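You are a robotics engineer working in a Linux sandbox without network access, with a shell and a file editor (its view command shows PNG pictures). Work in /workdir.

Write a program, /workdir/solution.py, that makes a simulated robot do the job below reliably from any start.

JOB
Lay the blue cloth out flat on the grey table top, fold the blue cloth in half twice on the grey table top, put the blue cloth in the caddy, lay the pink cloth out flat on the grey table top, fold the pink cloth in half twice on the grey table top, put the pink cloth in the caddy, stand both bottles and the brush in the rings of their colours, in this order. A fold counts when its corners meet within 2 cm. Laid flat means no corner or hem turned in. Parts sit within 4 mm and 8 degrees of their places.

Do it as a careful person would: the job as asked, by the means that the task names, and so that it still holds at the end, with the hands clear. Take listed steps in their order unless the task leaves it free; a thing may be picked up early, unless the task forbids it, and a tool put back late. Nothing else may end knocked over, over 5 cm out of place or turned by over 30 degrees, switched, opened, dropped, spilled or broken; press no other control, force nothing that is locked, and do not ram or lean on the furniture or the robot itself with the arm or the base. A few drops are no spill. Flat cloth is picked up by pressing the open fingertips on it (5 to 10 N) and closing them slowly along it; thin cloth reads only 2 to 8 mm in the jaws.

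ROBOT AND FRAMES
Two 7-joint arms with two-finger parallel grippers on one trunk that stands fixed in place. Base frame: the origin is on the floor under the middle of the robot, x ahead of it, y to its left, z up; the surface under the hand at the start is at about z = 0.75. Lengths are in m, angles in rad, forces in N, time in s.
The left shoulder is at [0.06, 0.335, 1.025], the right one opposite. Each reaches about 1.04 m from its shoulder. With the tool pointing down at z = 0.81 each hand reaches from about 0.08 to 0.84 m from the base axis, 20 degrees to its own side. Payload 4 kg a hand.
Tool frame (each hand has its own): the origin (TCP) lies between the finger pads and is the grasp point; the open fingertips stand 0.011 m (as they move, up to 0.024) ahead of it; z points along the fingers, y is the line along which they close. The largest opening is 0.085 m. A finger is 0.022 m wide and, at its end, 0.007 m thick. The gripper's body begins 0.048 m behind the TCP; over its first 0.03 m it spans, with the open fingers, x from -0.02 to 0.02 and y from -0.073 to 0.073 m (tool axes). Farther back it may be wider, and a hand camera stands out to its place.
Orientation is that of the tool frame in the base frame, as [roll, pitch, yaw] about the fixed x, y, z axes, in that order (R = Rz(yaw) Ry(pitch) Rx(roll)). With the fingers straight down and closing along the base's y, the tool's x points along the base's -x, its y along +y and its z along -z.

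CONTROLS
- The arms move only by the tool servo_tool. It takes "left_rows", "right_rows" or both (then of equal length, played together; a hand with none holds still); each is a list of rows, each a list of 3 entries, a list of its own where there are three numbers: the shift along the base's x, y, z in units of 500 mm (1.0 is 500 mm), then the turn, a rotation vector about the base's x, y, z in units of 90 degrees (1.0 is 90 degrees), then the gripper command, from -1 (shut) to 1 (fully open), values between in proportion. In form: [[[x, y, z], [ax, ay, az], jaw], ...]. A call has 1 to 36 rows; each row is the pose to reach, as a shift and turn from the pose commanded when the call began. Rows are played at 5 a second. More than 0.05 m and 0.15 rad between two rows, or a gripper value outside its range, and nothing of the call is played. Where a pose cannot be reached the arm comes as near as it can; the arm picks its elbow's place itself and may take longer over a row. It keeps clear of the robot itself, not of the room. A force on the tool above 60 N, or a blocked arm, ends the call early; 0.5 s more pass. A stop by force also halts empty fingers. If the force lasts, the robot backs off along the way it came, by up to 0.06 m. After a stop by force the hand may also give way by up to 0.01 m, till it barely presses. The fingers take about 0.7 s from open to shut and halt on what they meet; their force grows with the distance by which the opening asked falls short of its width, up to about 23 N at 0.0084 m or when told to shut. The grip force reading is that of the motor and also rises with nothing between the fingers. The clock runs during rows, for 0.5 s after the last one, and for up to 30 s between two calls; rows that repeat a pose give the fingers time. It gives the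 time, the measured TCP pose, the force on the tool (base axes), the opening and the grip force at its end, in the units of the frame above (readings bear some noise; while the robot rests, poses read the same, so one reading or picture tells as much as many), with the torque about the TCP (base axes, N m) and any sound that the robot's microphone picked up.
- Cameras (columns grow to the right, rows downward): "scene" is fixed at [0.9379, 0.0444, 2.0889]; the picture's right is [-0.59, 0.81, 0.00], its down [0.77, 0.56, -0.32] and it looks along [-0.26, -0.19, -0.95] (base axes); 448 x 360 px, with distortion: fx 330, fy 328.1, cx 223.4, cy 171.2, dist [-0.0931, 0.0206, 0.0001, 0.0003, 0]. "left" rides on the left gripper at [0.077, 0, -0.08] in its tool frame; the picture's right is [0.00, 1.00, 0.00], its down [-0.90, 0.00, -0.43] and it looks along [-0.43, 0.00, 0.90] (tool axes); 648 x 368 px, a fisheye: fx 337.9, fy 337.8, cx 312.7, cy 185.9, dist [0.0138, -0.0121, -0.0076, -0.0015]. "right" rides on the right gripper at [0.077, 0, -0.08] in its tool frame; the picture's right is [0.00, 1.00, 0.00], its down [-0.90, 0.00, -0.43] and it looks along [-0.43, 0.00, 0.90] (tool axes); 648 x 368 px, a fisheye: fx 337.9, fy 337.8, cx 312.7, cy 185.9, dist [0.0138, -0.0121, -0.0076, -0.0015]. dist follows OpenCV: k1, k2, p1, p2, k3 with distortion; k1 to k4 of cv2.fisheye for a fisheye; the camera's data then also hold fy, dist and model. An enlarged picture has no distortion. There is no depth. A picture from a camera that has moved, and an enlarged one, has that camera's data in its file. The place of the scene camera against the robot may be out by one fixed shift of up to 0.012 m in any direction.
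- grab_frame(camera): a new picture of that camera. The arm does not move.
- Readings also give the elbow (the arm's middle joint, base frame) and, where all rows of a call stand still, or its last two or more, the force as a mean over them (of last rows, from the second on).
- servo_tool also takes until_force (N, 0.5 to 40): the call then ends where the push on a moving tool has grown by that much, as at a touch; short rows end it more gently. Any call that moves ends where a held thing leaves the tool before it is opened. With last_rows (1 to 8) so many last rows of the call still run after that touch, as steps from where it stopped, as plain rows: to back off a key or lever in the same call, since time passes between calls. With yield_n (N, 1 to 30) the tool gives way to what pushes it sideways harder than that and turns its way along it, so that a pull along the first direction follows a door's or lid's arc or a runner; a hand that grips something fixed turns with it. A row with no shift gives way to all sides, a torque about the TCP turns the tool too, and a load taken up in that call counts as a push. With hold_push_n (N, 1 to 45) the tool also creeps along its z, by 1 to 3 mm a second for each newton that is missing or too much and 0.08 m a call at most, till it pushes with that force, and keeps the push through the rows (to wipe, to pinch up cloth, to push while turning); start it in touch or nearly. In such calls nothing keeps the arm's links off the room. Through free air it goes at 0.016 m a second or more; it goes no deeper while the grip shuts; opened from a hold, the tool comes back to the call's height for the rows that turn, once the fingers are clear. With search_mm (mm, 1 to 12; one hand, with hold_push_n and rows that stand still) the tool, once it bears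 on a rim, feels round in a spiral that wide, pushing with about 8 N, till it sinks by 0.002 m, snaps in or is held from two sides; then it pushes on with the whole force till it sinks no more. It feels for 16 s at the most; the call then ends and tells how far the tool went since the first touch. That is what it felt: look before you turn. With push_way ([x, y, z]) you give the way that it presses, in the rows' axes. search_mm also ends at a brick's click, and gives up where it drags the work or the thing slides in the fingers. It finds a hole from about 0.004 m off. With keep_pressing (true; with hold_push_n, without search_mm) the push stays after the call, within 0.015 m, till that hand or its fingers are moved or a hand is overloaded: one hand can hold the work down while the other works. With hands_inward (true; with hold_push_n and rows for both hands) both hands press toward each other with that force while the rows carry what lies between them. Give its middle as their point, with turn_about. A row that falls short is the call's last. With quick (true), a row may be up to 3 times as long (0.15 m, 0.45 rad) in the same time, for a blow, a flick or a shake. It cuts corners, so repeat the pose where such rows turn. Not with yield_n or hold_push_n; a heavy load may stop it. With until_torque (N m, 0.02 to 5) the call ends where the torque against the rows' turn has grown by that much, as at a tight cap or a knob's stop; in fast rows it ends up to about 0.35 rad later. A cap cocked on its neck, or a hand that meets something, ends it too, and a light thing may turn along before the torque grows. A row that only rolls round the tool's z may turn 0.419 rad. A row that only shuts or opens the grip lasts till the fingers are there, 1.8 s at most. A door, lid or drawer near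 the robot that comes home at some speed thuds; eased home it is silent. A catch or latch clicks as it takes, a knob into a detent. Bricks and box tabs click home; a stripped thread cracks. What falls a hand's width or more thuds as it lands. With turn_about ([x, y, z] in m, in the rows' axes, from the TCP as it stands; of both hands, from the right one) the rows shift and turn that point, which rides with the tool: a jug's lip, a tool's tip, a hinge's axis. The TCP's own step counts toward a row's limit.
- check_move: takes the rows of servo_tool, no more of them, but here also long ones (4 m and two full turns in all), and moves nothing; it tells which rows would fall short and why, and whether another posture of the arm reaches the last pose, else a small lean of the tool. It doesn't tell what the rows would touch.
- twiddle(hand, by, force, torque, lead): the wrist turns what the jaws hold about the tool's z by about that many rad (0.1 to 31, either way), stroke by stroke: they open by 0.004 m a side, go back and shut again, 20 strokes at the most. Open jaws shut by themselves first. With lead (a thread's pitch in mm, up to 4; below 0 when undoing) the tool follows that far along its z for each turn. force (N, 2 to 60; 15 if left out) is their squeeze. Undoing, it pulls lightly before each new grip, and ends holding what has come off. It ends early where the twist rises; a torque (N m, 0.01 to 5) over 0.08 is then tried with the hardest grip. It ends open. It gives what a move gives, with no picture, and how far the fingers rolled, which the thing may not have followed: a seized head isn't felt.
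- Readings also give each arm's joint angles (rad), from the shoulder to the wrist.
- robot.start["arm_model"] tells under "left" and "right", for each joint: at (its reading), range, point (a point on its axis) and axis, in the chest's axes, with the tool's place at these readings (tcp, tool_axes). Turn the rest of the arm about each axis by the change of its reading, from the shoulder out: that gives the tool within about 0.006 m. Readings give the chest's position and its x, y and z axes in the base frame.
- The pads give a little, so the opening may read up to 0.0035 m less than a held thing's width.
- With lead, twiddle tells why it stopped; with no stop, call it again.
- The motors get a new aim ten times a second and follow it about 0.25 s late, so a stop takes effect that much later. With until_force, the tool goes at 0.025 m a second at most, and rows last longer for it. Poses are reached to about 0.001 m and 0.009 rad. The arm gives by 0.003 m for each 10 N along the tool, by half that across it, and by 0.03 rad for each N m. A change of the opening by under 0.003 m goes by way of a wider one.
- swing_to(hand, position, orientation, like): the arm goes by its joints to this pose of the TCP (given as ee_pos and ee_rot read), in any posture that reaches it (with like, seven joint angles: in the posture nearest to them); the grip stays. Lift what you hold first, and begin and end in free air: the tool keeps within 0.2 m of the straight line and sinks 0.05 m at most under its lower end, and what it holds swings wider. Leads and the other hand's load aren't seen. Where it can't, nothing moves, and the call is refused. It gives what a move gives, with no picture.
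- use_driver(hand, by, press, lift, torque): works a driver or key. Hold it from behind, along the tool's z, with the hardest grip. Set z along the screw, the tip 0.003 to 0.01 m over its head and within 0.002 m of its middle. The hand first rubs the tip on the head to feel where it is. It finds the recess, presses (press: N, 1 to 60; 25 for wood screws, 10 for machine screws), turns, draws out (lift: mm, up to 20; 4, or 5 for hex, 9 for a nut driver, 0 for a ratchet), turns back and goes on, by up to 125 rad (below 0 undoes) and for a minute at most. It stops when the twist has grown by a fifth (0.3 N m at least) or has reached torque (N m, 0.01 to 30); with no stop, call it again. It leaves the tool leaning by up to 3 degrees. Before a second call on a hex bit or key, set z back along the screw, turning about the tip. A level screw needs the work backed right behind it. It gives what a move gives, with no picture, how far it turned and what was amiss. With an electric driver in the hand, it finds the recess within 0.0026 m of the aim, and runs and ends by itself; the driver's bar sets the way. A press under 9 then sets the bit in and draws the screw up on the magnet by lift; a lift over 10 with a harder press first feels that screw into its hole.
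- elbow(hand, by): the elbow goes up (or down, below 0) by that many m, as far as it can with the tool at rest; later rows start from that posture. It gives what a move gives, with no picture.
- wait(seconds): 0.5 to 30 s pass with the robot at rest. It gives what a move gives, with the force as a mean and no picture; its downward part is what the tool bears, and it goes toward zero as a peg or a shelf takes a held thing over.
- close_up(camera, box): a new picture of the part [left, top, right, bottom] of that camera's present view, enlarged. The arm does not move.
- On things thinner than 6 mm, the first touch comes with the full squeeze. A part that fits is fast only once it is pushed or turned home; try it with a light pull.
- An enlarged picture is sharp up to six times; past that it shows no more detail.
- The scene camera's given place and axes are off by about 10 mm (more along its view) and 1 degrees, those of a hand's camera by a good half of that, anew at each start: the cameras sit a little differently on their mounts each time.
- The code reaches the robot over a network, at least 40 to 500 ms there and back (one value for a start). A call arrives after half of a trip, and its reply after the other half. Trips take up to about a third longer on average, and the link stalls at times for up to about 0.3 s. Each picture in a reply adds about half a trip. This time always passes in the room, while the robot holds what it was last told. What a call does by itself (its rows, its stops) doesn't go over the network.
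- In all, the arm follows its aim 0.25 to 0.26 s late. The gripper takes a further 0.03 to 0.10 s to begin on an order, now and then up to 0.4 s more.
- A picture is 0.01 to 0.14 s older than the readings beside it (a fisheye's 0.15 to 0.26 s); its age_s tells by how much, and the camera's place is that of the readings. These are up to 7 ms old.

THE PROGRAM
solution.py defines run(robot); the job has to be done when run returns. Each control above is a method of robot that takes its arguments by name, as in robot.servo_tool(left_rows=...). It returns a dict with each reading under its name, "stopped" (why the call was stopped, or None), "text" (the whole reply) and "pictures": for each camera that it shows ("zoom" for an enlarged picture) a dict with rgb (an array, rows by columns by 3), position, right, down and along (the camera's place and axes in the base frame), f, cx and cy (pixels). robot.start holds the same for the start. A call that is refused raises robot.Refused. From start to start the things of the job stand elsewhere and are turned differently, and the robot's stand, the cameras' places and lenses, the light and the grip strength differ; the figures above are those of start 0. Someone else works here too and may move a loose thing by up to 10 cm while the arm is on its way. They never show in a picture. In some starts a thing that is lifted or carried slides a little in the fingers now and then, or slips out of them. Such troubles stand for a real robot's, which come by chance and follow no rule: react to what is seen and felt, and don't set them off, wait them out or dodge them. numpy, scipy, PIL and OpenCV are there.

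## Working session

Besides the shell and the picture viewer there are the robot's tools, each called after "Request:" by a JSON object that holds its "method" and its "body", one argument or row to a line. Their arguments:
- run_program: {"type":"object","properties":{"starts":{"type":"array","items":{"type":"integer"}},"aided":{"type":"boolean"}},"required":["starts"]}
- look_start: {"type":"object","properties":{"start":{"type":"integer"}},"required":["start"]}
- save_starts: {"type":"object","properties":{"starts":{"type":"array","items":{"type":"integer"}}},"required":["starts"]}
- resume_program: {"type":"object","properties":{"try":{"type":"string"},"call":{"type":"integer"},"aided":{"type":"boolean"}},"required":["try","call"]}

Start 0 reads:
time: 0.0
left_ee_pos: [0.522, 0.1508, 1.0204]
left_ee_rot: [-3.141, 0.0, 3.141]
left_wrist_force: [0.3, 0.4, -0.7]
left_torque: [0.04, -0.02, 0.04]
left_width: 0.0851
left_finger_force: 0.0
left_joint angles: [0.028, 0.534, -0.581, 1.314, 0.288, 1.377, 2.539]
left_elbow: [0.2683, 0.3322, 1.3884]
right_ee_pos: [0.4803, -0.2542, 1.0056]
right_ee_rot: [-3.142, 0.0, 3.142]
right_wrist_force: [0.0, -0.6, -0.8]
right_torque: [0.01, 0.01, 0.0]
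right_width: 0.0854
right_finger_force: 0.1
right_joint angles: [-0.564, 0.602, -1.222, 1.58, 0.574, 1.368, 2.421]
right_elbow: [0.2509, -0.4615, 1.3733]
chest position: [0.0, 0.0001, 1.0247]
chest axes: [[1.0, 0.0004, 0.0], [-0.0004, 1.0, 0.0], [0.0, 0.0, 1.0]]
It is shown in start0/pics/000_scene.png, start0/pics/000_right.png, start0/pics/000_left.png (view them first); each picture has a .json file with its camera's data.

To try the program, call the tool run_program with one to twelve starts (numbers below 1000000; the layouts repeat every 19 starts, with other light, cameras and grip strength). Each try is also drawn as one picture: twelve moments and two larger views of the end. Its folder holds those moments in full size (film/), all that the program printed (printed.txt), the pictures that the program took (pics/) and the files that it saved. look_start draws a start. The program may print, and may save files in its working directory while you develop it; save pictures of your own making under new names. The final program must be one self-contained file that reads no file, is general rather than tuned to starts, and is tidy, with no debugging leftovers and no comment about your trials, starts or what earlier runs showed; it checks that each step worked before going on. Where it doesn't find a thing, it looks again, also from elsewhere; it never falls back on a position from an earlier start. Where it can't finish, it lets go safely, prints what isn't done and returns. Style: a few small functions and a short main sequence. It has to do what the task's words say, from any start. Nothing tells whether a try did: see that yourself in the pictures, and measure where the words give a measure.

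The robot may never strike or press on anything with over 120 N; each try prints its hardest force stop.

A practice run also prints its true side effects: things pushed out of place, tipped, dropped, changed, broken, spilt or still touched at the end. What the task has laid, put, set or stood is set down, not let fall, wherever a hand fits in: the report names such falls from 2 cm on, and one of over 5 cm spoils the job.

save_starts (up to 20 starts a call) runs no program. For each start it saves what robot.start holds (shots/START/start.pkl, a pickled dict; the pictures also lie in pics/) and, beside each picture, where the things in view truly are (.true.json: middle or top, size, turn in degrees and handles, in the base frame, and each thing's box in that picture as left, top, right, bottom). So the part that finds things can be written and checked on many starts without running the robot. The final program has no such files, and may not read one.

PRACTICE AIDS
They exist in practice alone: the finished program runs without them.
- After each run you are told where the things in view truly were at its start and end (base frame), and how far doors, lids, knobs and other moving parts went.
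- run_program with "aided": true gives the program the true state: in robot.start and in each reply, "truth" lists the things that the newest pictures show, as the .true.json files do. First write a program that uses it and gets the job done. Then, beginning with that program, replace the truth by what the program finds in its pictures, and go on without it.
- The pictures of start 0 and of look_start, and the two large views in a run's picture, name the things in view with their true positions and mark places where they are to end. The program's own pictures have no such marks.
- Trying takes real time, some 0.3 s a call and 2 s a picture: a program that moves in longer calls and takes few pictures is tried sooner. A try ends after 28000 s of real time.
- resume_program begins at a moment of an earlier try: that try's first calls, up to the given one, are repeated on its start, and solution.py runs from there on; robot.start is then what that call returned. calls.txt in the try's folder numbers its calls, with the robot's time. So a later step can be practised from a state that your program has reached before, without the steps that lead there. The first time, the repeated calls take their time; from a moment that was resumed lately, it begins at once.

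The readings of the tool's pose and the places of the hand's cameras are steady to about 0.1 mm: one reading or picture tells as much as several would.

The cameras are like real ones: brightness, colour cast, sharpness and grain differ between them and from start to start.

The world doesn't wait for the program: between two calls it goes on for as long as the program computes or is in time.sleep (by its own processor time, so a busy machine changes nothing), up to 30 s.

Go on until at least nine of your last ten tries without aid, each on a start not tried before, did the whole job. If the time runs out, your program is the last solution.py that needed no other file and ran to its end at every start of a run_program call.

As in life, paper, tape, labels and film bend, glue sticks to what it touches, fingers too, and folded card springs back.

```bash
cd /workdir; ls -laR . | head -50; cat start0/pics/*.json; nproc; free -g; python3 -c "import cv2, numpy, scipy; print(cv2.__version__, numpy.__version__, scipy.__version__)"; pip list 2>/dev/null
```

```text
.:
total 16
drwxr-xr-x  4 agent agent 4096 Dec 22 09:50 .
drwxr-xr-x 22 root  root  4096 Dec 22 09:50 ..
drwxr-xr-x  2 agent agent 4096 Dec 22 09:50 pics
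drwxr-xr-x  3 agent agent 4096 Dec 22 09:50 start0

./pics:
total 8
drwxr-xr-x 2 agent agent 4096 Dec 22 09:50 .
drwxr-xr-x 4 agent agent 4096 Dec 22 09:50 ..

./start0:
total 12
drwxr-xr-x 3 agent agent 4096 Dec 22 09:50 .
drwxr-xr-x 4 agent agent 4096 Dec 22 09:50 ..
drwxr-xr-x 2 agent agent 4096 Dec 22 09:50 pics

./start0/pics:
total 748
drwxr-xr-x 2 agent agent   4096 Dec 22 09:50 .
drwxr-xr-x 3 agent agent   4096 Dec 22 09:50 ..
-rw-r--r-- 1 agent agent    273 Jan  1  1970 000_left.json
-rw-r--r-- 1 agent agent 250355 Jan  1  1970 000_left.png
-rw-r--r-- 1 agent agent    274 Jan  1  1970 000_right.json
-rw-r--r-- 1 agent agent 272013 Jan  1  1970 000_right.png
-rw-r--r-- 1 agent agent    273 Jan  1  1970 000_scene.json
-rw-r--r-- 1 agent agent 214927 Jan  1  1970 000_scene.png
{"position": [0.4458, 0.1496, 1.101], "right": [-0.0008, 1.0, -0.0001], "down": [0.9021, 0.0008, 0.4315], "along": [0.4315, 0.0002, -0.9021], "f": 337.9, "cx": 312.7, "cy": 185.9, "fy": 337.8, "dist": [0.0138, -0.0121, -0.0076, -0.0015], "model": "fisheye", "age_s": 0.172}{"position": [0.4031, -0.2534, 1.0855], "right": [-0.0002, 1.0, 0.0002], "down": [0.9017, 0.0001, 0.4323], "along": [0.4323, 0.0002, -0.9017], "f": 337.9, "cx": 312.7, "cy": 185.9, "fy": 337.8, "dist": [0.0138, -0.0121, -0.0076, -0.0015], "model": "fisheye", "age_s": 0.203}{"position": [0.9379, 0.0444, 2.0889], "right": [-0.59, 0.8074, 0.0], "down": [0.766, 0.5598, -0.3159], "along": [-0.2551, -0.1864, -0.9488], "f": 330.0, "cx": 223.4, "cy": 171.2, "fy": 328.1, "dist": [-0.0931, 0.0206, 0.0001, 0.0003, 0], "model": "radial", "age_s": 0.096}2
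               total        used        free      shared  buff/cache   available
Mem:               3           0           3           0           0           3
Swap:              0           0           0
4.12.0 2.3.5 1.16.1
```

View /workdir/start0/pics/000_scene.png

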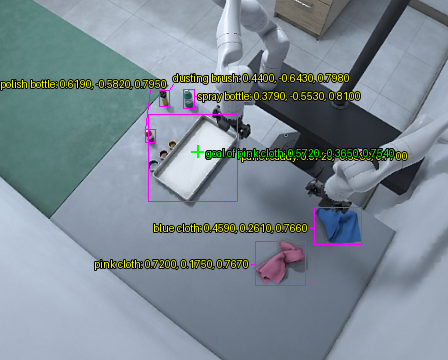

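View /workdir/start0/pics/000_right.png

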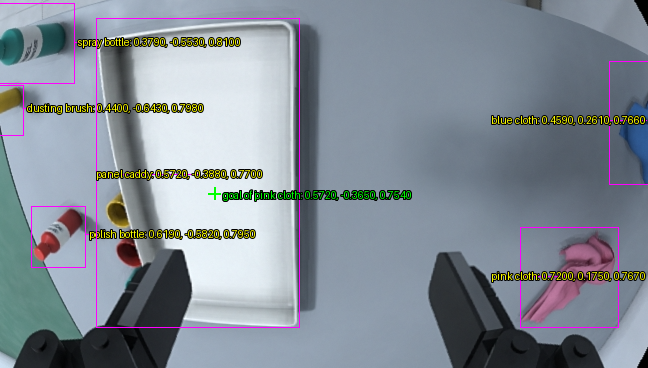

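View /workdir/start0/pics/000_left.png

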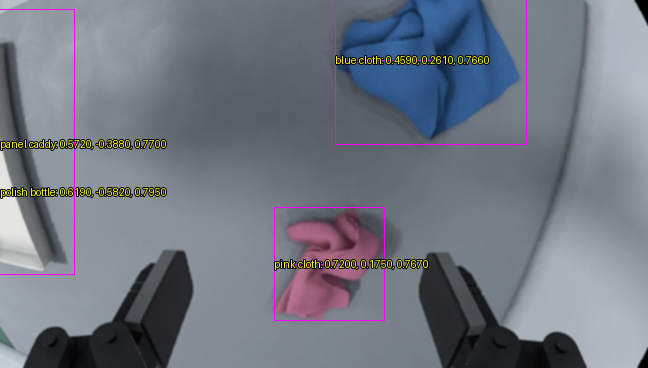

